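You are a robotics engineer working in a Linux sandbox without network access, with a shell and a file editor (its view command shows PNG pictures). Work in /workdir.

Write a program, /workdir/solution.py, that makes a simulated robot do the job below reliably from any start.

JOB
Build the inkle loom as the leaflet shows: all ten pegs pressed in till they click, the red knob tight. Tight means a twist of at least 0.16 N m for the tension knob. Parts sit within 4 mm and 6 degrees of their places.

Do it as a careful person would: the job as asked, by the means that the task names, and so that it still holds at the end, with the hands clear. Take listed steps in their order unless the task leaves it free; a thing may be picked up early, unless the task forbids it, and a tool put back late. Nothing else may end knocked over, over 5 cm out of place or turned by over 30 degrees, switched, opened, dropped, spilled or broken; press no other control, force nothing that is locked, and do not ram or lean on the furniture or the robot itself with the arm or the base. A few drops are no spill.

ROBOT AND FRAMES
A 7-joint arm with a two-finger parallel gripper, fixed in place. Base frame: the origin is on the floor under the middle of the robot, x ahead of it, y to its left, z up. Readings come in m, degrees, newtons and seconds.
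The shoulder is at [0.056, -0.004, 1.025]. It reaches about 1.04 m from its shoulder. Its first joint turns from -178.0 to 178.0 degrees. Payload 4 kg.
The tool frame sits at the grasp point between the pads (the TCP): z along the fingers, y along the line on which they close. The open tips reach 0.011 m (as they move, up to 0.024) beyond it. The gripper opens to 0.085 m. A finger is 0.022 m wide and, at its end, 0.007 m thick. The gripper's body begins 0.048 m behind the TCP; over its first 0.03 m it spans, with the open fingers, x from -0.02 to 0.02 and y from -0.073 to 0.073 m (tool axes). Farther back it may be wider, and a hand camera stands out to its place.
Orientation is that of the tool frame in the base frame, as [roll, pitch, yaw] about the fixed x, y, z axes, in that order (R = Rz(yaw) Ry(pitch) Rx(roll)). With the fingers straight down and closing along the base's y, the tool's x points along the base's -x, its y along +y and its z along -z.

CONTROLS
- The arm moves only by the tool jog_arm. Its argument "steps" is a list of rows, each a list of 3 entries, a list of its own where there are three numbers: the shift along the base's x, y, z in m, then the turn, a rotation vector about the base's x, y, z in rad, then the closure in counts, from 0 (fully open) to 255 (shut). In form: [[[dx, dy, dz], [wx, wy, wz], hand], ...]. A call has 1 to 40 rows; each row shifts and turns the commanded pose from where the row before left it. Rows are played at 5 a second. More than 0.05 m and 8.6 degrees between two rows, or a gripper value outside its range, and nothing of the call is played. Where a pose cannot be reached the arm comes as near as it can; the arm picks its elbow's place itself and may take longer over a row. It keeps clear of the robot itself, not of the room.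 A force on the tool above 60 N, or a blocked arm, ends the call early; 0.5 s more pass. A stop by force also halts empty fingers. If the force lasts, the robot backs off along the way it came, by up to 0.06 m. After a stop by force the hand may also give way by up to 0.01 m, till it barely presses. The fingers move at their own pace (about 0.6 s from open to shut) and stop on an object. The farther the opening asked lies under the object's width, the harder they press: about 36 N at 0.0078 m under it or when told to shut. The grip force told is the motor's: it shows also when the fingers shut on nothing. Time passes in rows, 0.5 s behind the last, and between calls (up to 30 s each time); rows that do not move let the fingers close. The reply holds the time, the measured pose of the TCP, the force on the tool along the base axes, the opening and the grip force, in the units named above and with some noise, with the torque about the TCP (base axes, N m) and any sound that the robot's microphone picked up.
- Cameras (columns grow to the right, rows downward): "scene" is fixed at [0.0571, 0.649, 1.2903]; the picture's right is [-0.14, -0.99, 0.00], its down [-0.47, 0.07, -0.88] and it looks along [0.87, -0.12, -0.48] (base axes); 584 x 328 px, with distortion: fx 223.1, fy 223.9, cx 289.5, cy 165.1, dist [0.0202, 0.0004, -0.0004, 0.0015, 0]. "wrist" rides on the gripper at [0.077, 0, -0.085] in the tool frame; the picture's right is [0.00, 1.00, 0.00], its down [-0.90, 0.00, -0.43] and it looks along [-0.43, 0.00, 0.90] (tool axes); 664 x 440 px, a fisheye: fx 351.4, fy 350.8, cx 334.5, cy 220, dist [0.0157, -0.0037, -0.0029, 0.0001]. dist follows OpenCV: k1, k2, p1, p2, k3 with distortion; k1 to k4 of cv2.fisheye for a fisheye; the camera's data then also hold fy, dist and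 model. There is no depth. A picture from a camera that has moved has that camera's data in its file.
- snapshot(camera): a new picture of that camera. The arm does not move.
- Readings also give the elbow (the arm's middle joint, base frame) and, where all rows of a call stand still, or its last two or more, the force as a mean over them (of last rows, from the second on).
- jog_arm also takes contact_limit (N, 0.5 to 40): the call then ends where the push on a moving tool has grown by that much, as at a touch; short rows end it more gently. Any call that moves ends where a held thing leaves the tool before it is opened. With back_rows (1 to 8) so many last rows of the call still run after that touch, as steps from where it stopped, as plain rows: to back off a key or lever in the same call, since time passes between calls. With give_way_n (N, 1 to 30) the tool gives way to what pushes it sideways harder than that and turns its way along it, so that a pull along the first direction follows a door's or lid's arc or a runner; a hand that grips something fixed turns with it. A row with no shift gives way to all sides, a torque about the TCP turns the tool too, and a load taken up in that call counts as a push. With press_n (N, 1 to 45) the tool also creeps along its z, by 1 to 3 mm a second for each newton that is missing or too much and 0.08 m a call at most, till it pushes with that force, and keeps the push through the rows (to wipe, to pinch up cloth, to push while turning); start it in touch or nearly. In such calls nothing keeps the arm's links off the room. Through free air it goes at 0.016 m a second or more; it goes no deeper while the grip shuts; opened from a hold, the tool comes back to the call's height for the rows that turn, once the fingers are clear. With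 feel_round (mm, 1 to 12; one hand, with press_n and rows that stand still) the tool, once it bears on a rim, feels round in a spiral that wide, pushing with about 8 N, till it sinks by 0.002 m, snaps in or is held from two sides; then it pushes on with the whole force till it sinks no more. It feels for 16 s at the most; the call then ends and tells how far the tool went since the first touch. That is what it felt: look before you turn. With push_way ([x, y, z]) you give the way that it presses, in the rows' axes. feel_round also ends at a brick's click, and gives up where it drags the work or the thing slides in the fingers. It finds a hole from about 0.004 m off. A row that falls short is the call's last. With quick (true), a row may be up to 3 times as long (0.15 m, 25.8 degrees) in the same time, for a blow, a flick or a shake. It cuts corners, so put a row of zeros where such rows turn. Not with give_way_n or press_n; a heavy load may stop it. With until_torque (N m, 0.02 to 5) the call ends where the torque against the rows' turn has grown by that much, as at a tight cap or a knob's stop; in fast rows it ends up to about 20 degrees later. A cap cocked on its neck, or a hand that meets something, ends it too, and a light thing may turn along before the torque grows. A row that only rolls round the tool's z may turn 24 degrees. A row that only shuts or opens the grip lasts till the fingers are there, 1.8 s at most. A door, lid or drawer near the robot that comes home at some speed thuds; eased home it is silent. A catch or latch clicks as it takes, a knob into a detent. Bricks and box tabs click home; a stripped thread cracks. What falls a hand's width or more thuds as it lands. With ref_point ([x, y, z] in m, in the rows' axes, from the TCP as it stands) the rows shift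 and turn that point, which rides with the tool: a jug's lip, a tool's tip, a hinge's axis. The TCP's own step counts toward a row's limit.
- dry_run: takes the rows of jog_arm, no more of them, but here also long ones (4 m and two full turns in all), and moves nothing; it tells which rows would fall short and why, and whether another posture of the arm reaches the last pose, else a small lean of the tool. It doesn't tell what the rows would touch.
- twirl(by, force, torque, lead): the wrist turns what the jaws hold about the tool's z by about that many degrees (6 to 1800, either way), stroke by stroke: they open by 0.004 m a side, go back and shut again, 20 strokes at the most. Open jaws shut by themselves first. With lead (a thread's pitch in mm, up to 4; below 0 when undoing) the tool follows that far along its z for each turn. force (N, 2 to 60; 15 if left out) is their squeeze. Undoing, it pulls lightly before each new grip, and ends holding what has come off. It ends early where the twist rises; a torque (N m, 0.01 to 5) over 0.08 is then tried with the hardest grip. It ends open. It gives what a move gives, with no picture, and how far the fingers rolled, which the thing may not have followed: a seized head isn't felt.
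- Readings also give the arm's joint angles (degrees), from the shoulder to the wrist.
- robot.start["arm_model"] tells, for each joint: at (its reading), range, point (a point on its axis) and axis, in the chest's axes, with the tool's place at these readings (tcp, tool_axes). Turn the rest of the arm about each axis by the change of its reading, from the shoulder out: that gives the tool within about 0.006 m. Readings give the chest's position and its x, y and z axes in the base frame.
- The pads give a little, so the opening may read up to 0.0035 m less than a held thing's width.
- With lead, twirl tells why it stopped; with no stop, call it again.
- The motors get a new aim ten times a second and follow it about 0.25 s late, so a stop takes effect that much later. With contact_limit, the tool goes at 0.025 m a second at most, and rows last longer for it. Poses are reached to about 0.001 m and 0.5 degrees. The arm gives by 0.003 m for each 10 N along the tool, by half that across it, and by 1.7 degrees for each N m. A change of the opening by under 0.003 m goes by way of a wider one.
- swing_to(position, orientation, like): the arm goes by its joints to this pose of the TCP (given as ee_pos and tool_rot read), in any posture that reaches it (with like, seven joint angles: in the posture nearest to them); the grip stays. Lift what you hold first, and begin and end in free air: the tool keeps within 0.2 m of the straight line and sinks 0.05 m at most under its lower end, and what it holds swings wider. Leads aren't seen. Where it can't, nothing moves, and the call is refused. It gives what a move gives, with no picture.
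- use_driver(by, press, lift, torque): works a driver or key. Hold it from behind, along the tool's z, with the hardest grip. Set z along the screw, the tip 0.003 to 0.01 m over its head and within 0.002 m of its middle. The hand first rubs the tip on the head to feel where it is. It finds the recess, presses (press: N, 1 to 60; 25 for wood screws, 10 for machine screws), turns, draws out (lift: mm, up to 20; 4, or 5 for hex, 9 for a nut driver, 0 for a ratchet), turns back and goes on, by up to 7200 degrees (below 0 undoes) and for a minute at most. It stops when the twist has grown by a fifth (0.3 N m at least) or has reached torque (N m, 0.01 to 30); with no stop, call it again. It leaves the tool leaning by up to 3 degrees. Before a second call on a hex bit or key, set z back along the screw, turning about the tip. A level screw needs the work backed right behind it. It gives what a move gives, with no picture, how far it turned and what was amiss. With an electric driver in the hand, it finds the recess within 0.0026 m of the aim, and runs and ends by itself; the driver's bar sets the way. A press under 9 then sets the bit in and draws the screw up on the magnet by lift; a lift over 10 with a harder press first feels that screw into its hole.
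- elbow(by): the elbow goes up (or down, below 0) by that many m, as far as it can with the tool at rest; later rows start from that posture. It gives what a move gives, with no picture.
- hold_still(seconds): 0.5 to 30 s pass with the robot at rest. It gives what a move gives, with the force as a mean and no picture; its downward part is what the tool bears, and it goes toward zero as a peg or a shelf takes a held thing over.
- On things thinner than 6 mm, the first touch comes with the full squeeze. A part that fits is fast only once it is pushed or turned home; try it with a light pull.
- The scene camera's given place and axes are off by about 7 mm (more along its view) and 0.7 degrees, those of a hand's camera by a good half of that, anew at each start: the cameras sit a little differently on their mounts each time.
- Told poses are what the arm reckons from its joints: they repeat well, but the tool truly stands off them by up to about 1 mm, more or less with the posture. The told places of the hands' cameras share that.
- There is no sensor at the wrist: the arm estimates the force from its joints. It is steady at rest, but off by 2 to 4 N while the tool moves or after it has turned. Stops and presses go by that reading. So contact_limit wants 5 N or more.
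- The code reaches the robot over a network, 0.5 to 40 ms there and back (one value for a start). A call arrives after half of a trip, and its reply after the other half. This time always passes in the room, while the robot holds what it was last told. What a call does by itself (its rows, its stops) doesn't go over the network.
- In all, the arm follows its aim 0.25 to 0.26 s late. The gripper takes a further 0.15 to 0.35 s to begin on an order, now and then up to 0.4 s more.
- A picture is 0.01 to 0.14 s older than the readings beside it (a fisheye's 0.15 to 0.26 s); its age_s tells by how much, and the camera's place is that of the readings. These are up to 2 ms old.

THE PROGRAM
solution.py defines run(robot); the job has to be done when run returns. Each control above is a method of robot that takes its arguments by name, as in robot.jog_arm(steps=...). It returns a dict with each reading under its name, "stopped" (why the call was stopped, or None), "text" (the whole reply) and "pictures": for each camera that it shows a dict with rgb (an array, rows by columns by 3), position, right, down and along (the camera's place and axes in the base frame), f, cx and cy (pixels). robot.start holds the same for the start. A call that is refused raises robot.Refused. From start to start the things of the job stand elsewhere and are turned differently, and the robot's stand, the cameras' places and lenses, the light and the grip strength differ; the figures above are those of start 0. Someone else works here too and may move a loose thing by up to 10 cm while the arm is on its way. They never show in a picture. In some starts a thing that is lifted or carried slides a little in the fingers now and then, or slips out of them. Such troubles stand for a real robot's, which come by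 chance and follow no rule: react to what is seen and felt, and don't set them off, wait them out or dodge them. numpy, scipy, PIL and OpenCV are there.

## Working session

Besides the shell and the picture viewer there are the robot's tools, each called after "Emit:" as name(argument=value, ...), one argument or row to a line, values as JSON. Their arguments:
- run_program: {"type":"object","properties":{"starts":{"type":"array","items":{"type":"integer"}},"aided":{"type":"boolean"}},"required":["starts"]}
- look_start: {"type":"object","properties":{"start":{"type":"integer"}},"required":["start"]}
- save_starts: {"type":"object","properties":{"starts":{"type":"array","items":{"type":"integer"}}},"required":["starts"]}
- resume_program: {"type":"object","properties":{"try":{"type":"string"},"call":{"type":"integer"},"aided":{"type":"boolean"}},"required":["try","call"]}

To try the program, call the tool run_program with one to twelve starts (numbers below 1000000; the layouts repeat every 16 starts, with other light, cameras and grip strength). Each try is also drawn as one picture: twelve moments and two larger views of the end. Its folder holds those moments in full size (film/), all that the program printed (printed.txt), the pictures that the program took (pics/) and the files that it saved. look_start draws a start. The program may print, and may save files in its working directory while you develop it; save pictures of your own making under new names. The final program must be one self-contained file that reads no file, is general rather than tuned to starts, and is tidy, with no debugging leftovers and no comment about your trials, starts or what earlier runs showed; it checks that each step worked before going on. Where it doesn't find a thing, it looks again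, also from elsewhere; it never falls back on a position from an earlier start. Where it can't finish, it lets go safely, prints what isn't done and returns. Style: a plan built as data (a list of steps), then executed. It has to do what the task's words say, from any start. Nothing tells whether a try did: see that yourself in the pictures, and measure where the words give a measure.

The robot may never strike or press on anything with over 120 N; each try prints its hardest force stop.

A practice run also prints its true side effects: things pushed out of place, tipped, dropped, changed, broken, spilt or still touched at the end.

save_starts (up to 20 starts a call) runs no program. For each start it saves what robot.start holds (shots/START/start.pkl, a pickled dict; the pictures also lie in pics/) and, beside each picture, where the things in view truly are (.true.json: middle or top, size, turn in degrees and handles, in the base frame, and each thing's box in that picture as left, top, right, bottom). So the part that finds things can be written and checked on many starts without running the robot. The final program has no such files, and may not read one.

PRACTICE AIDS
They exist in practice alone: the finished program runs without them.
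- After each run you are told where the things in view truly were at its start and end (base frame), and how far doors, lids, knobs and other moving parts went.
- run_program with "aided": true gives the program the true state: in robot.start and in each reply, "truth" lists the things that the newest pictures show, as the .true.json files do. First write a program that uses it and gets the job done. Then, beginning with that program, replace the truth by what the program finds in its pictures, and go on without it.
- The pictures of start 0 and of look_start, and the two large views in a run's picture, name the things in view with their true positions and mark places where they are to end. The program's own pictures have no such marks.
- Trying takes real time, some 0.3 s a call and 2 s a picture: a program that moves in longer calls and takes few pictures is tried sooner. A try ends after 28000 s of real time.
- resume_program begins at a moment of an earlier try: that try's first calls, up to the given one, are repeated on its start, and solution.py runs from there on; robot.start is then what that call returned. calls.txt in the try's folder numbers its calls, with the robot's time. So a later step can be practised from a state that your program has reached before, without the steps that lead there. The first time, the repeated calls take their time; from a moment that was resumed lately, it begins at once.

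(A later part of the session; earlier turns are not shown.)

View /workdir/tmp/a.png

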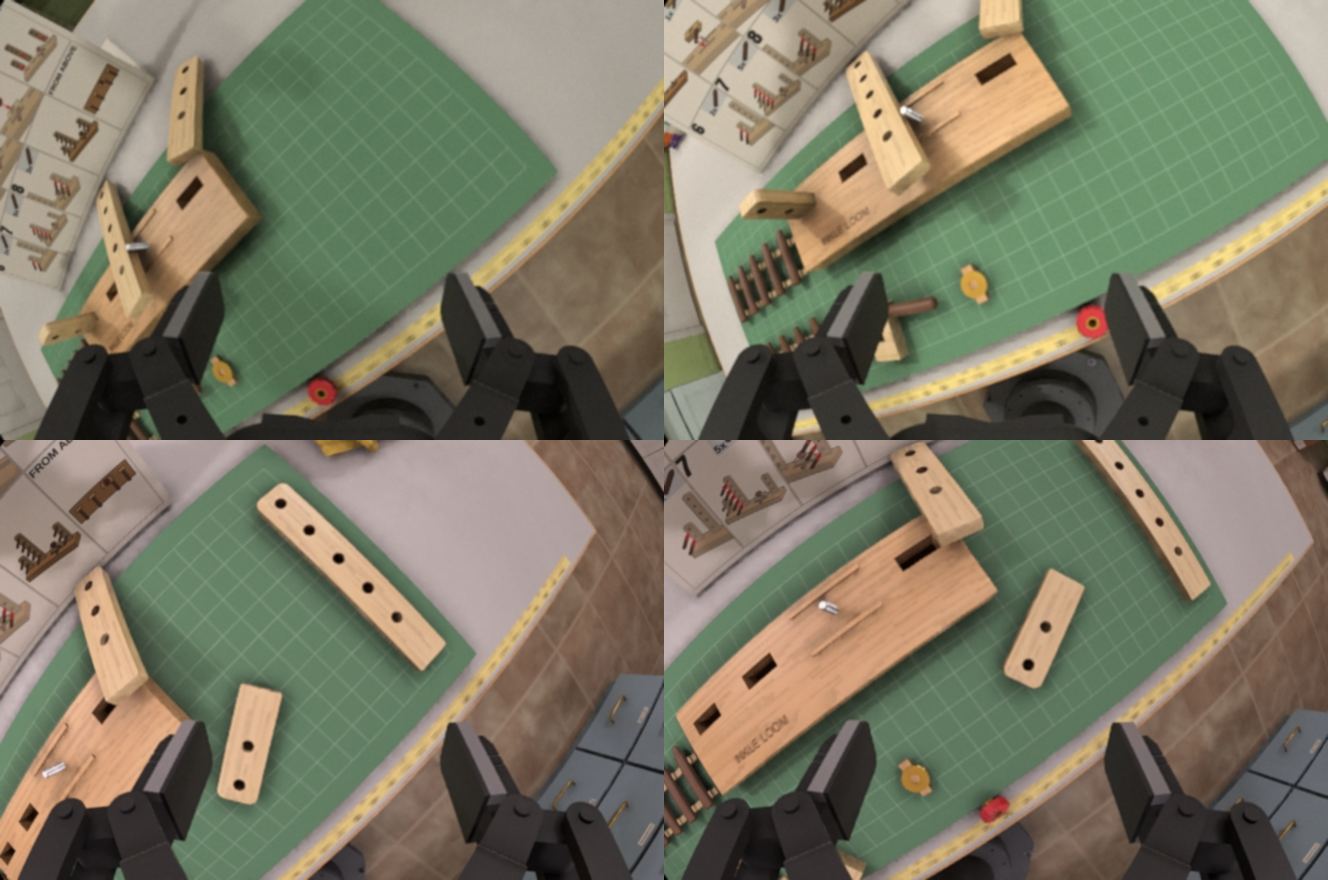

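```bash
cd /workdir; wc -l src/*; cat src/p0_head.py src/p1_geom.py src/p2_parts.py
```

```text
   13 src/p0_head.py
  153 src/p1_geom.py
  183 src/p2_parts.py
  264 src/p3_vision.py
  221 src/p4_arm.py
  205 src/p5_scout.py
  162 src/p6_plan.py
  365 src/p7_job.py
 1566 total
"""Builds the inkle loom: finds the parts with the wrist camera and fits them in the leaflet's order.

Lengths are in metres and angles in degrees; a pose is a 4 x 4 matrix in the robot's base frame.
"""
import itertools
from contextlib import suppress
from dataclasses import dataclass, field, replace

import cv2
import numpy as np
from numpy.linalg import inv, norm
from scipy.spatial.transform import Rotation


# ---------------------------------------------------------------- geometry

X, Y, Z = np.eye(3)


def unit(a):
    a = np.asarray(a, float)
    return a / (norm(a, axis=-1, keepdims=True) + 1e-12)


def sin(angle):
    return np.sin(np.radians(angle))


def cos(angle):
    return np.cos(np.radians(angle))


def pose(place=(0, 0, 0), turn=(0, 0, 0)):
    """The pose at a place, turned by a rotation vector."""
    T = np.eye(4)
    T[:3, :3] = Rotation.from_rotvec(np.array(turn, float), degrees=True).as_matrix()
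    T[:3, 3] = place
    return T


def frame(place, z, x):
    """The pose at a place with the given z axis and its x axis as near to x as it can be."""
    z = unit(z)
    x = unit(x - z * (x @ z))
    T = pose(place)
    T[:3, :3] = np.array([x, np.cross(z, x), z]).T
    return T


def shifted(T, by):
    return pose(by) @ T


def backed(T, distance):
    """The pose drawn back along its own z."""
    return T @ pose(-Z * distance)


def turned(T, point, turn):
    return pose(point, turn) @ pose(-np.asarray(point)) @ T


def carry(T, points):
    return np.asarray(points, float) @ T[:3, :3].T + T[:3, 3]


def turn_between(A, B):
    return Rotation.from_matrix(B[:3, :3] @ A[:3, :3].T).as_rotvec(degrees=True)


def angle_between(a, b):
    return np.degrees(np.arccos(np.clip(unit(a) @ unit(b), -1, 1)))


def tilt_of(T):
    return angle_between(T[:3, 2], Z)


def between(A, B, step=0.04, laps=0):
    """Poses from A to B: z swings the short way while the pose rolls about it, with laps whole turns added."""
    swing = unit(np.cross(A[:3, 2], B[:3, 2])) * angle_between(A[:3, 2], B[:3, 2])
    x = pose(turn=swing)[:3, :3] @ A[:3, 0]
    roll = np.degrees(np.arctan2(-x @ B[:3, 1], x @ B[:3, 0])) + 360 * laps
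    way = B[:3, 3] - A[:3, 3]
    n = int(np.ceil(max(norm(way) / step, np.hypot(norm(swing), roll) / 8, 1)))
    t = np.arange(1, n + 1)[:, None] / n
    poses = np.tile(np.eye(4), (n, 1, 1))
    poses[:, :3, :3] = (Rotation.from_rotvec(swing * t, degrees=True).as_matrix() @ A[:3, :3]
                        @ Rotation.from_rotvec(Z * roll * t, degrees=True).as_matrix())
    poses[:, :3, 3] = A[:3, 3] + way * t
    return list(poses)


def through(*poses, step=0.04):
    return [T for A, B in zip(poses, poses[1:]) for T in between(A, B, step)]


class Kinematics:
    """Tells where the joints go, so that moves can be chosen that keep off their limits."""

    SWIVELS = np.array([0, 20, -20, 40, -40, 60, -60])

    def __init__(self, start):
        model = start["arm_model"]
        self.points = np.array(model["point"]) + start["chest position"]
        self.axes, self.at, self.limits = unit(model["axis"]), np.array(model["at"]), np.array(model["range"])
        self.tool = pose(np.add(model["tcp"], start["chest position"]))
        self.tool[:3, :3] = np.transpose(model["tool_axes"])
        self.shoulder = np.r_[self.points[0, :2], self.points[1, 2]]
        self.upper, self.fore, self.hand = norm(
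            np.diff([self.shoulder, self.points[3], self.points[5], self.tool[:3, 3]], axis=0), axis=-1)

    def forward(self, joints):
        """The tool's poses and Jacobians for rows of joint angles."""
        chain, points, axes = np.tile(np.eye(4), (len(joints), 1, 1)), [], []
        turns = Rotation.from_rotvec(((joints - self.at)[..., None] * self.axes).reshape(-1, 3), degrees=True)
        links = np.tile(np.eye(4), (len(joints), 7, 1, 1))
        links[..., :3, :3] = turns.as_matrix().reshape(-1, 7, 3, 3)
        links[..., :3, 3] = self.points - (links[..., :3, :3] @ self.points[..., None])[..., 0]
        for i in range(7):
            points.append(chain[:, :3, :3] @ self.points[i] + chain[:, :3, 3])
            axes.append(chain[:, :3, :3] @ self.axes[i])
            chain = chain @ links[:, i]
        tools, points, axes = chain @ self.tool, np.stack(points, 1), np.stack(axes, 1)
        return tools, np.concatenate([np.cross(axes, tools[:, None, :3, 3] - points), axes], -1).transpose(0, 2, 1)

    def postures(self, T):
        """Joint angles that give a pose, for several swivels of the elbow."""
        swivel = self.SWIVELS[:, None]
        wrist = T[:3, 3] - self.hand * T[:3, 2] - self.shoulder
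        line, span = unit(wrist), np.clip(norm(wrist), 0.15, self.upper + self.fore - 1e-5)
        foot = (self.upper ** 2 - self.fore ** 2 + span ** 2) / (2 * span)
        side = unit(np.cross(Z, line))
        out = cos(swivel) * np.cross(line, side) + sin(swivel) * side
        elbow = foot * line + np.sqrt(self.upper ** 2 - foot ** 2) * out
        upper, fore = unit(elbow), unit(span * line - elbow)
        hinge, level = unit(np.cross(upper, fore)), unit(np.cross(Z, upper))
        M = np.stack([np.cross(hinge, fore), hinge, fore], -2) @ (T[:3, :3] * [-1, -1, 1])
        return np.degrees(np.stack([
            np.arctan2(upper[:, 1], upper[:, 0]), np.arccos(upper[:, 2]),
            np.arctan2((hinge * np.cross(level, upper)).sum(-1), (hinge * level).sum(-1)),
            np.arccos((upper * fore).sum(-1)), -np.arctan2(M[:, 1, 2], M[:, 0, 2]),
            np.arccos(np.clip(M[:, 2, 2], -1, 1)), -np.arctan2(M[:, 2, 1], -M[:, 2, 0])], -1))

    def margin(self, joints):
        """The degrees that joint angles keep from their limits, from a stretched arm and from a low elbow."""
        room = np.minimum(joints - self.limits[:, 0], self.limits[:, 1] + (0, 0, 0, 3, 0, 0, 0) - joints).min(-1)
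        return np.minimum(room, np.minimum(joints[..., 3] - 14, 105 - np.abs(joints[..., 1])))

    def ease(self, T):
        return self.margin(self.postures(T)).max()

    def follow(self, joints, path):
        """The margins along a path, as pose by posture, when the joints move as little as they can."""
        joints, margins = np.array(joints, float, ndmin=2), []
        for T in path:
            before = joints.copy()
            for share in (0.5, 1):
                tools, J = self.forward(joints)
                turn = np.cross(tools[:, :3, :3], T[:3, :3], axis=-2).sum(-1) / 2
                error = np.c_[T[:3, 3] - tools[:, :3, 3], turn][..., None] * share
                Jt = J.transpose(0, 2, 1)
                joints += np.degrees(Jt @ np.linalg.solve(J @ Jt + 1e-5 * np.eye(6), error))[..., 0]
            margins.append(np.minimum(self.margin(joints), 2 * (32 - np.abs(joints - before).max(-1))))
        return np.array(margins)


# ---------------------------------------------------------------- the kit, as drawn in the leaflet

MAT_SIZE = (0.860, 0.330, 0.011)
BASE_HEIGHT = 0.034
STUD = np.array([0.046, 0.020, 0.032])
MORTISE_X = {"short post": -0.135, "tall post": -0.050, "medium post": 0.135}
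MORTISE_Y = 0.020
MORTISE_DEPTH = 0.026
POST_LENGTH = {"short post": 0.114, "medium post": 0.154, "tall post": 0.234}
POST_FACE = 0.0075
TENON = 0.011
KNOB_LOBES = 12


def peg_holes(name):
    """How far each hole of a post is from its foot."""
    return np.arange(0.056, POST_LENGTH[name], 0.040)


def rectangle(x0, x1, y0, y1):
    return np.array([(x0, y0), (x1, y0), (x1, y1), (x0, y1)])


def arc(x, y, radius, start=0, end=360, pieces=24):
    angles = np.linspace(start, end, pieces + 1)[:pieces + (end - start < 360)]
    return np.stack([x + radius * cos(angles), y + radius * sin(angles)], -1)


def box_points(low, high, pitch):
    """Points spread over the faces of a box."""
    axes = [np.linspace(a, b, int(np.ceil((b - a) / pitch)) + 1) for a, b in zip(low, high)]
    points = np.stack(np.meshgrid(*axes), -1).reshape(-1, 3)
    return points[(np.isclose(points, low) | np.isclose(points, high)).any(-1)]


class Shape:
    """A part in its own frame: edges for the camera to match and boxes that hide things and take up room.

    An edge point is a row of place, direction, the two face normals beside it and whether a dark hole lies beyond.
    """

    def __init__(self, pitch, round_about=None, rough=0):
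        self.pitch, self.round_about, self.rough = pitch, round_about, rough
        self.edges = self.outlines = np.zeros((0, 13))
        self.rods, self.boxes = [], []

    def line(self, a, b, face, side, dark=0):
        n = max(1, round(norm(b - a) / self.pitch))
        rows = [np.r_[a + (b - a) * (i + 0.5) / n, unit(b - a), face, side, dark] for i in range(n)]
        self.edges = np.vstack([self.edges, rows])

    def ring(self, outline, z, face=Z, walled=True, dark=0, place=np.eye(4)):
        """A flat outline, given anticlockwise. Where it is walled, it also shows when only its wall is in view."""
        corners = carry(place, np.c_[outline, np.full(len(outline), z)])
        up, face = place[:3, 2], place[:3, :3] @ face
        for a, b in zip(corners, np.roll(corners, -1, 0)):
            wall = unit(np.cross(b - a, up))
            self.line(*((b, a) if dark else (a, b)), face, wall if walled else face, dark)
        return self

    def hole(self, outline, z, face=Z, dark=1):
        return self.ring(outline, z, face, walled=False, dark=dark)

    def prism(self, outline, low, high):
        return self.ring(outline, high).ring(outline, low, -Z).box((*outline.min(0), low), (*outline.max(0), high))

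    def rod(self, a, b, radius, solid=True):
        a, b = np.array(a, float), np.array(b, float)
        self.rods.append((a, b, radius))
        girth = radius * (1 - np.abs(unit(b - a)))
        return self.box(np.minimum(a, b) - girth, np.maximum(a, b) + girth) if solid else self

    def chamfer(self, end, out, radius, size):
        """The chamfered end of a rod, which shows in outline only."""
        for angle in np.arange(0, 360, 10):
            wall, along, _ = (frame(end, out, X) @ pose(turn=Z * angle))[:3, :3].T
            slope = unit(wall + out)
            self.outlines = np.vstack([self.outlines, np.r_[end + wall * (radius - size), along, out, slope, 0],
                                       np.r_[end + wall * radius - out * size, along, slope, wall, 0]])
        return self

    def box(self, low, high):
        self.boxes.append((np.array(low, float), np.array(high, float)))
        return self

    def points(self):
        return np.vstack([box_points(low, high, 0.008) for low, high in self.boxes])

    def seen_from(self, eye):
        """The edge points that face an eye, given in the part's frame, with the outlines of the rods."""

        def facing(rows):
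            return (unit(eye - rows[:, None, :3]) * rows[:, 6:12].reshape(-1, 2, 3)).sum(-1)

        rows = [self.edges[facing(self.edges).max(-1) > 0.08], self.outlines[facing(self.outlines).prod(-1) < 0]]
        for a, b, radius in self.rods:
            along = unit(b - a)
            to_eye = eye - a - along * ((eye - a) @ along)
            lean = radius / max(norm(to_eye), radius)
            for hand in (-1, 1):
                out = unit(to_eye) * lean + hand * np.cross(along, unit(to_eye)) * np.sqrt(1 - lean ** 2)
                spots = np.linspace(a, b, round(norm(b - a) / self.pitch) + 2)[1:-1] + out * radius
                rows.append(np.c_[spots, np.tile(np.r_[along, out, out, 0], (len(spots), 1))])
        rows = np.vstack(rows)
        return rows[~self.hides(eye, rows[:, :3], 0.0025)]

    def hides(self, eye, points, inset):
        """Which points lie behind the part, its boxes made smaller by inset."""
        hidden = np.zeros(len(points), bool)
        way = points - eye + 1e-9
        for low, high in self.boxes:
            cut = np.minimum(inset, (high - low) / 2.2)
            a, b = (low + cut - eye) / way, (high - cut - eye) / way
            enter, leave = np.minimum(a, b).max(-1), np.maximum(a, b).min(-1)
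            hidden |= (enter < leave) & (enter < 1) & (leave > 0)
        return hidden


def make_shapes():
    """The mat and the base have their origin on top, a post at its foot and a peg at its shoulder."""
    shapes = {"mat": Shape(0.012).ring(rectangle(*np.outer(MAT_SIZE[:2], (-0.5, 0.5)).ravel()), 0, walled=False)}
    base = shapes["base"] = Shape(0.003).prism(rectangle(-0.175, 0.175, -0.05, 0.05), -BASE_HEIGHT, -0.001)
    base.pitch = 0.0012
    for x in MORTISE_X.values():
        base.hole(rectangle(x - 0.0201, x + 0.0201, MORTISE_Y - 0.0075, MORTISE_Y + 0.0075), 0)
    base.box(STUD * (1, 1, 0) - (0.004, 0.004, 0), STUD + (0.004, 0.004, 0))
    block = shapes["block"] = Shape(0.002).prism(rectangle(-0.033, 0.033, -0.017, 0.017), -0.011, 0.011)
    block.rod((0.022, -0.017, 0), (0.022, -0.076, 0), 0.007).chamfer((0.022, -0.077, 0), -Y, 0.007, 0.0013)
    block.pitch = 0.001
    for way in (1, -1):
        block.hole(rectangle(-0.0095, 0.0095, -0.0045, 0.0045), 0.011 * way, Z * way)
    shapes["washer"] = Shape(0.002, round_about=2).prism(arc(0, 0, 0.014, pieces=40), -0.001, 0.001)
    shapes["knob"] = Shape(0.002, round_about=2, rough=0.0007).prism(arc(0, 0, 0.0155, pieces=40), -0.008, 0.008)
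    shapes["knob"].rod(-0.008 * Z, 0.008 * Z, 0.0157, solid=False)
    for way in (1, -1):
        shapes["washer"].ring(arc(0, 0, 0.0045), 0.001 * way, Z * way, walled=False)
        shapes["knob"].hole(arc(0, 0, 0.004), 0.008 * way, Z * way, dark=0)
        shapes["knob"].ring(arc(0, 0, 0.0065), 0.008 * way, Z * way, walled=False)
    for name, length in POST_LENGTH.items():
        outline = np.vstack([[(-0.02, 0), (0.02, 0)], arc(0.01, length - 0.01, 0.01, 0, 90, 4),
                             arc(-0.01, length - 0.01, 0.01, 90, 180, 4)])
        shapes[name] = Shape(0.002).prism(outline, -POST_FACE, POST_FACE)
        for y in peg_holes(name):
            shapes[name].hole(arc(0, y, 0.0055), POST_FACE)
    shapes["hole"] = Shape(0.001, round_about=2).hole(arc(0, 0, 0.0055), 0)
    peg = shapes["peg"] = Shape(0.0015, round_about=1)
    peg.rod(-0.069 * Y, 0 * Y, 0.0073).chamfer(-0.070 * Y, -Y, 0.0073, 0.0013)
    peg.rod(0.003 * Y, 0.010 * Y, 0.0048).chamfer(TENON * Y, Y, 0.0048, 0.001)
    return shapes


SHAPES = make_shapes()
PLINTH = Shape(1).box((-0.006, -0.020, -0.009), (0.006, 0.020, -0.001))
RACK = Shape(1).box((-0.02, -0.066, -0.012), (0.02, -0.057, -0.001)).box((-0.02, -0.016, -0.012), (0.02, -0.007, -0.001))
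FULLY_OPEN = 0.0853


def fingertip(width):
    """How far the fingertips reach beyond the tool's origin at an opening."""
    return np.sqrt(0.0575 ** 2 - (width / 2 - 0.0055) ** 2) - 0.033


def finger_boxes(width):
    """The gripper at an opening, as boxes in the tool's frame."""
    pad, tip = width / 2, fingertip(width)
    one_side = [((-0.011, pad, tip - 0.0375), (0.011, pad + 0.0075, tip)),
                ((-0.0135, pad, tip - 0.045), (0.0135, pad + 0.017, tip - 0.022)),
                ((-0.0195, pad, tip - 0.062), (0.0195, pad + 0.031, tip - 0.042)),
                ((-0.0195, 0, -0.095), (0.0195, max(0.064, pad + 0.031), -0.050))]
    mirrored = [((x0, -y1, z0), (x1, -y0, z1)) for (x0, y0, z0), (x1, y1, z1) in one_side]
    return [(np.array(low), np.array(high)) for low, high in one_side + mirrored]


WRIST_POINTS = np.vstack([box_points(low, high, 0.013) for low, high in [
    ((-0.053, -0.040, -0.140), (0.040, 0.040, -0.070)),
    ((0.040, -0.025, -0.150), (0.097, 0.025, -0.073)),
    ((-0.046, -0.046, -0.350), (0.046, 0.046, -0.140))]])


def hand_points(width):
    return np.vstack([WRIST_POINTS] + [box_points(low, high, 0.008) for low, high in finger_boxes(width)])
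```

```bash
cd /workdir; cat src/p3_vision.py
```

```text
# ---------------------------------------------------------------- seeing

# Logarithms of red over green, blue over green and green, all against the mat's colour; then their spreads.
COLOURS = {
    "mat": ((0.0, 0.0, -0.1), (0.10, 0.10, 0.8)),
    "table": ((0.31, 0.22, 0.2), (0.07, 0.06, 0.6)),
    "wood": ((0.46, -0.01, 0.3), (0.07, 0.06, 0.25)),
    "brown": ((0.57, 0.07, -0.55), (0.09, 0.09, 0.3)),
    "brass": ((0.50, -0.48, 0.2), (0.14, 0.14, 0.4)),
    "red": ((1.20, 0.28, -0.5), (0.28, 0.12, 0.5)),
    "dark": ((0.35, 0.10, -1.7), (0.40, 0.40, 0.4)),
}


def resample(image, pixels):
    pixels = np.asarray(pixels, np.float32)
    return cv2.remap(image, pixels[..., 0], pixels[..., 1], cv2.INTER_LINEAR)


def greenish(rgb):
    return (rgb[..., 1] > 1.08 * rgb[..., 0] + 2) & (rgb[..., 1] > 1.08 * rgb[..., 2] + 2) & (rgb[..., 1] > 40)


class Camera:
    """What is learnt about the wrist camera: how it really sits on its mount and how it shows the mat."""

    def __init__(self):
        self.correction = np.eye(4)
        self.green = None


class Picture:
    def __init__(self, data, tool, width, camera):
        self.rgb = cv2.GaussianBlur(np.asarray(data["rgb"], np.float32), (0, 0), 0.6)
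        self.told = frame(data["position"], np.array(data["along"]), np.array(data["right"]))
        self.focus, self.centre = np.array([data["f"], data["fy"]]), np.array([data["cx"], data["cy"]])
        self.bend = np.r_[data["dist"][::-1], 1]
        self.tool, self.width, self.camera = tool, width, camera
        self.classes = None
        self.mask_fingers()

    @property
    def pose(self):
        return self.told @ self.camera.correction

    def lens(self, points):
        """The pixels of points given in the camera's frame."""
        off = norm(points[..., :2], axis=-1, keepdims=True) + 1e-12
        angle = np.arctan2(off, points[..., 2:])
        return points[..., :2] / off * angle * np.polyval(self.bend, np.minimum(angle, 1.3) ** 2) * self.focus + self.centre

    def project(self, points):
        return self.lens(carry(inv(self.pose), points))

    def mask_fingers(self):
        self.free = np.zeros(self.rgb.shape[:2], np.float32)
        self.free[2:-2, 2:-2] = 1
        for low, high in finger_boxes(self.width):
            pixels = self.project(carry(self.tool, box_points(low - 0.0007, high + 0.0007, 0.01)))
            cv2.fillConvexPoly(self.free, cv2.convexHull(pixels.round().astype(np.int32)), 0)

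    def colour(self, name):
        """For each pixel, how likely it is to be of a colour."""
        if self.classes is None:
            green = greenish(self.rgb) & (self.free > 0)
            if green.sum() > 8000 or self.camera.green is None:
                self.camera.green = np.median(self.rgb[green], 0) if green.any() else np.full(3, 128.0)
            logs = np.log((self.rgb + 4) / (self.camera.green + 4))
            tone = np.stack([logs[..., 0] - logs[..., 1], logs[..., 2] - logs[..., 1], logs[..., 1]], -1)
            odds, burnt = {}, self.rgb[..., 0] > 249
            for kind, (mean, spread) in COLOURS.items():
                off = (tone - mean) / spread
                off[..., 0] = np.where(burnt & (off[..., 0] < 0), off[..., 0] / 4, off[..., 0])
                odds[kind] = (1 + (off ** 2).sum(-1) / 4) ** -4
            odds["mat"] *= ~burnt
            total = sum(odds.values()) + 0.002
            self.classes = {kind: np.float32(value / total) for kind, value in odds.items()}
            self.classes["hole"] = self.classes["dark"] + self.classes["brown"]
        return self.classes[name]

    def match(self, shape, T, reach, others=()):
        """Finds the picture's edges near those of a shape at T.

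        Gives the edge points in the shape's frame, their image normals, the pixels found and their weights.
        """
        eye = self.pose[:3, 3]
        rows = shape.seen_from(carry(inv(T), eye))
        points = carry(T, rows[:, :3])
        pixels = self.project(points)
        along = self.project(points + rows[:, 3:6] @ T[:3, :3].T * 1e-4) - pixels
        normals = unit(along) @ [[0, 1], [-1, 0]] * np.where(rows[:, 8:9] < 0, -1, 1)
        shown = np.ones(len(rows), bool)
        for other, place in others:
            shown &= ~other.hides(carry(inv(place), eye), carry(inv(place), points), -0.001)
        if len(rows):
            shown &= resample(self.free, pixels[:, None] + normals[:, None] * [[-1.5], [0], [1.5]]).min(-1) > 0.99
        rows, pixels, normals = rows[shown], pixels[shown], normals[shown]
        if len(rows) < 6:
            return np.zeros((0, 3)), np.zeros((0, 2)), np.zeros((0, 2)), np.zeros(0)
        steps = np.arange(-reach - 4, reach + 4.1, 0.5)
        lines = pixels[:, None] + normals[:, None] * steps[:, None]
        aside = normals[:, None, ::-1] * (0.8, -0.8)
        profile = (resample(self.rgb, lines + aside) + resample(self.rgb, lines - aside)) / 2
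        change, steps = profile[:, 2:] - profile[:, :-2], steps[1:-1]
        strength = norm(change, axis=-1) * np.sqrt(150 / (profile[:, 1:-1].mean(-1) + 20)).clip(1, 1.7)
        strength[(rows[:, 12:] > 0) & (change.sum(-1) > 0)] = 0
        index = np.arange(len(rows))
        grid = np.stack(np.meshgrid(*[np.arange(-reach, reach + 0.1, 1)] * 2), -1).reshape(-1, 2)
        grid = grid[norm(grid, axis=-1) <= reach]
        slots = np.round((grid @ normals.T - steps[0]) * 2).astype(int)
        support = (strength / (strength + 25))[index, slots].mean(-1) - 0.02 * (norm(grid, axis=-1) / (reach + 1)) ** 2
        expected = normals @ grid[support.argmax()]
        peaks = np.zeros_like(strength)
        middle = strength[:, 1:-1]
        peaks[:, 1:-1] = middle * (middle >= strength[:, :-2]) * (middle > strength[:, 2:])
        best = (peaks * np.exp(-0.5 * ((steps - expected[:, None]) / min(2.5, 1.2 + reach / 4)) ** 2)).argmax(-1)
        best = best.clip(1, len(steps) - 2)
        before, top, after = (strength[index, best + k] for k in (-1, 0, 1))
        found = steps[best] + 0.25 * (after - before) / np.maximum(2 * top - before - after, 1e-3)
        weights = np.clip((peaks[index, best] - 4) / 20, 0, 1) * (np.abs(found - expected) < 4)
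        return rows[:, :3], normals, pixels + normals * found[:, None], weights

    def misfit(self, T, points, normals, pixels):
        """Pixel distances of matched points, with their slopes by the shape's pose and by the camera's."""
        relative = inv(self.pose) @ T
        seen = carry(relative, points)
        here = self.lens(seen)
        slope = np.stack([((self.lens(seen + 1e-5 * axis) - here) * normals).sum(-1) / 1e-5 for axis in np.eye(3)], -1)
        own = slope @ relative[:3, :3]
        return (((here - pixels) * normals).sum(-1), np.c_[own, np.radians(np.cross(points, own))],
                -np.c_[slope, np.radians(np.cross(seen, slope))])


@dataclass
class Fit:
    pose: np.ndarray
    support: float
    count: int

    def merit(self):
        """Edges that were found speak for the pose, and those that were not against it."""
        return self.count * (self.support - 0.5)


def fit(shape, start, pictures, slack, reaches=(8, 4, 2, 1), others=(), about=np.eye(4), calibrate=False):
    """Moves a shape from start till its edges lie on those of the pictures.

    slack is how far it is expected to move along and round the axes of about, a frame fixed in the shape. With
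    calibrate, the camera's place on its mount is found along with it.
    """
    T, camera = start.copy(), pictures[0].camera
    sway = np.eye(12)
    sway[:3, :3] = sway[3:6, 3:6] = about[:3, :3].T
    sway[:3, 3:6] = about[:3, :3].T @ np.radians(np.cross(np.eye(3), about[:3, 3])).T
    sway /= np.r_[slack, np.multiply((0.004,) * 3 + (0.5,) * 3, 1 if calibrate else 1e-6)][:, None]
    stiffness = sway.T @ sway
    if shape.round_about is not None:
        stiffness[3 + shape.round_about, 3 + shape.round_about] += 1e6
    errors = weights = np.zeros(0)
    for reach in reaches:
        matches = [picture.match(shape, T, reach, others) for picture in pictures]
        weights = np.concatenate([match[3] for match in matches])
        for width in (reach + 2, reach / 2 + 1, reach / 4 + 0.5, reach / 8 + 0.4):
            parts = [picture.misfit(T, *match[:3]) for picture, match in zip(pictures, matches)]
            errors = np.concatenate([part[0] for part in parts])
            slopes = np.vstack([np.c_[part[1], part[2]] for part in parts])
            trust = weights / (1 + (errors / width) ** 2) ** 2 * 0.3
            moved = inv(start) @ T
            drift = np.r_[moved[:3, 3], turn_between(np.eye(4), moved), np.zeros(6)]
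            step = -np.linalg.solve(slopes.T * trust @ slopes + stiffness,
                                    slopes.T * trust @ errors + stiffness @ drift)
            T = T @ pose(step[:3], step[3:6])
            if calibrate:
                camera.correction = camera.correction @ pose(step[6:9], step[9:])
    nearest = min(norm(picture.pose[:3, 3] - T[:3, 3]) for picture in pictures)
    on_edge = np.minimum(1, 3 * weights) * (np.abs(errors) < max(1.2, shape.rough * pictures[0].focus[0] / nearest))
    return Fit(T, on_edge.sum() / max(len(on_edge), 1), len(on_edge))


def knob_spin(picture, T):
    """How the knob at T is turned, up to whole lobes; read off the part of its rim that has no wall behind it."""
    angles = np.arange(0, 360, 30 / KNOB_LOBES)
    out = np.c_[cos(angles), sin(angles), 0 * angles]
    rings = out * np.arange(0.013, 0.018, 0.0004)[:, None, None] + Z * 0.008
    redness = (np.log(resample(picture.rgb, picture.project(carry(T, rings))) + 4) @ (1, -2, 1)).mean(0)
    ripple = redness - np.mean([np.roll(redness, k) for k in range(-6, 6)], 0)
    clear = np.clip(0.5 - 4 * (unit(carry(inv(T), picture.pose[:3, 3]) - rings.mean(0)) * out).sum(-1), 0, 1)
    return np.angle((clear * ripple) @ np.exp(1j * KNOB_LOBES * np.radians(angles)), deg=True) / KNOB_LOBES


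def make_patterns():
    """How each part looks from above: the height of its top over its origin, and patches of colour with weights."""
    patterns = {
        "base": (0, [(rectangle(-0.175, 0.175, -0.05, 0.05), "wood", 0.8)]
                 + [(rectangle(x - 0.018, x + 0.018, 0.014, 0.026), "hole", 0.1) for x in MORTISE_X.values()]),
        "block": (0.011, [(rectangle(-0.033, 0.033, -0.017, 0.017), "wood", 0.6),
                          (rectangle(0.017, 0.027, -0.075, -0.022), "brown", 0.4),
                          (rectangle(-0.007, 0.007, -0.003, 0.003), "hole", 0.1)]),
        "washer": (0.001, [(arc(0, 0, 0.013), "brass", 1.1)]),
        "knob": (0.004, [(arc(0, 0, 0.015), "red", 1.2)]),
        "peg": (0.002, [(rectangle(-0.006, 0.006, -0.069, 0.009), "brown", 1.1)])}
    for name, length in POST_LENGTH.items():
        holes = [(arc(0, y, 0.004), "hole", 0.1) for y in peg_holes(name)[-2:]]
        holes += [(arc(0, 0.056, 0.004), "hole", 0.1), (arc(0, 0.017, 0.005), "hole", -0.2)]
        patterns[name] = (POST_FACE, [(rectangle(-0.02, 0.02, 0, length), "wood", 0.8)] + holes)
    return patterns


PATTERNS = make_patterns()


def kernels(patches, middle, yaw, cell):
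    """Filters, one for each colour, that answer to the patches and not to the same colour round about them."""
    half = int(max(norm(outline - middle, axis=-1).max() for outline, _, _ in patches) / cell) + 6
    filters = {}
    for outline, colour, weight in patches:
        corners = (outline - middle) @ [[cos(yaw), sin(yaw)], [-sin(yaw), cos(yaw)]] / cell + half
        patch = cv2.fillConvexPoly(np.zeros((2 * half + 1,) * 2, np.float32), (corners * 16).astype(np.int32), 1, 8, 4)
        answer = patch / patch.sum()
        if colour != "hole":
            rim = cv2.dilate(patch, np.ones((7, 7))) - cv2.dilate(patch, np.ones((3, 3)))
            answer -= rim / rim.sum()
        filters[colour] = filters.get(colour, 0) + answer * weight
    return filters


def plan_view(pictures, ground, colours, others):
    """Maps of colours over points on a level, merged from the pictures that show them best, without known things."""
    maps, total = dict.fromkeys(colours, 0), 1e-3
    for picture in pictures:
        free = picture.free.copy()
        for other, place in others:
            for low, high in other.boxes:
                outline = picture.project(carry(place, box_points(low, high, 0.02)))
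                cv2.fillConvexPoly(free, cv2.convexHull(outline.round().astype(np.int32)), 0)
        pixels, sight = picture.project(ground), picture.pose[:3, 3] - ground
        weight = resample(free, pixels) * np.maximum(unit(sight)[..., 2] - 0.4, 0) ** 4 / (sight ** 2).sum(-1)
        for colour in colours:
            maps[colour] += weight * resample(picture.colour(colour), pixels)
        total += weight
    return {colour: np.float32(maps[colour] / total) for colour in colours}


def spot(name, pictures, around, span, others=(), count=3):
    """Likely poses of a part that lies flat round about a point and at its height, as (score, pose), best first."""
    top, patches = PATTERNS[name]
    cell = 0.004 if name == "base" else 0.0025
    xs, ys = (np.arange(-span, span, cell) + at for at in around[:2])
    ground = np.stack(np.broadcast_arrays(xs[None], ys[:, None], around[2] + top), -1)
    maps = plan_view(pictures, ground, {colour for _, colour, _ in patches}, others)
    outline = patches[0][0]
    middle, length = outline.mean(0), np.ptp(outline, axis=0).max()
    yaws = [0] if name in ("washer", "knob") else np.arange(0, 180 if name == "peg" else 360, min(8, 1.2 / length))
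    scores = np.array([sum(cv2.filter2D(maps[colour], -1, kernel, borderType=cv2.BORDER_CONSTANT)
                           for colour, kernel in kernels(patches, middle, yaw, cell).items()) for yaw in yaws])
    best, found = scores.max(0), []
    for _ in range(count):
        row, column = np.unravel_index(best.argmax(), best.shape)
        T = pose((xs[column], ys[row], around[2]), Z * yaws[scores[:, row, column].argmax()])
        found.append((best[row, column], T @ pose(np.r_[-middle, 0])))
        cv2.circle(best, (int(column), int(row)), int(0.025 / cell), -1, -1)
    return found
```

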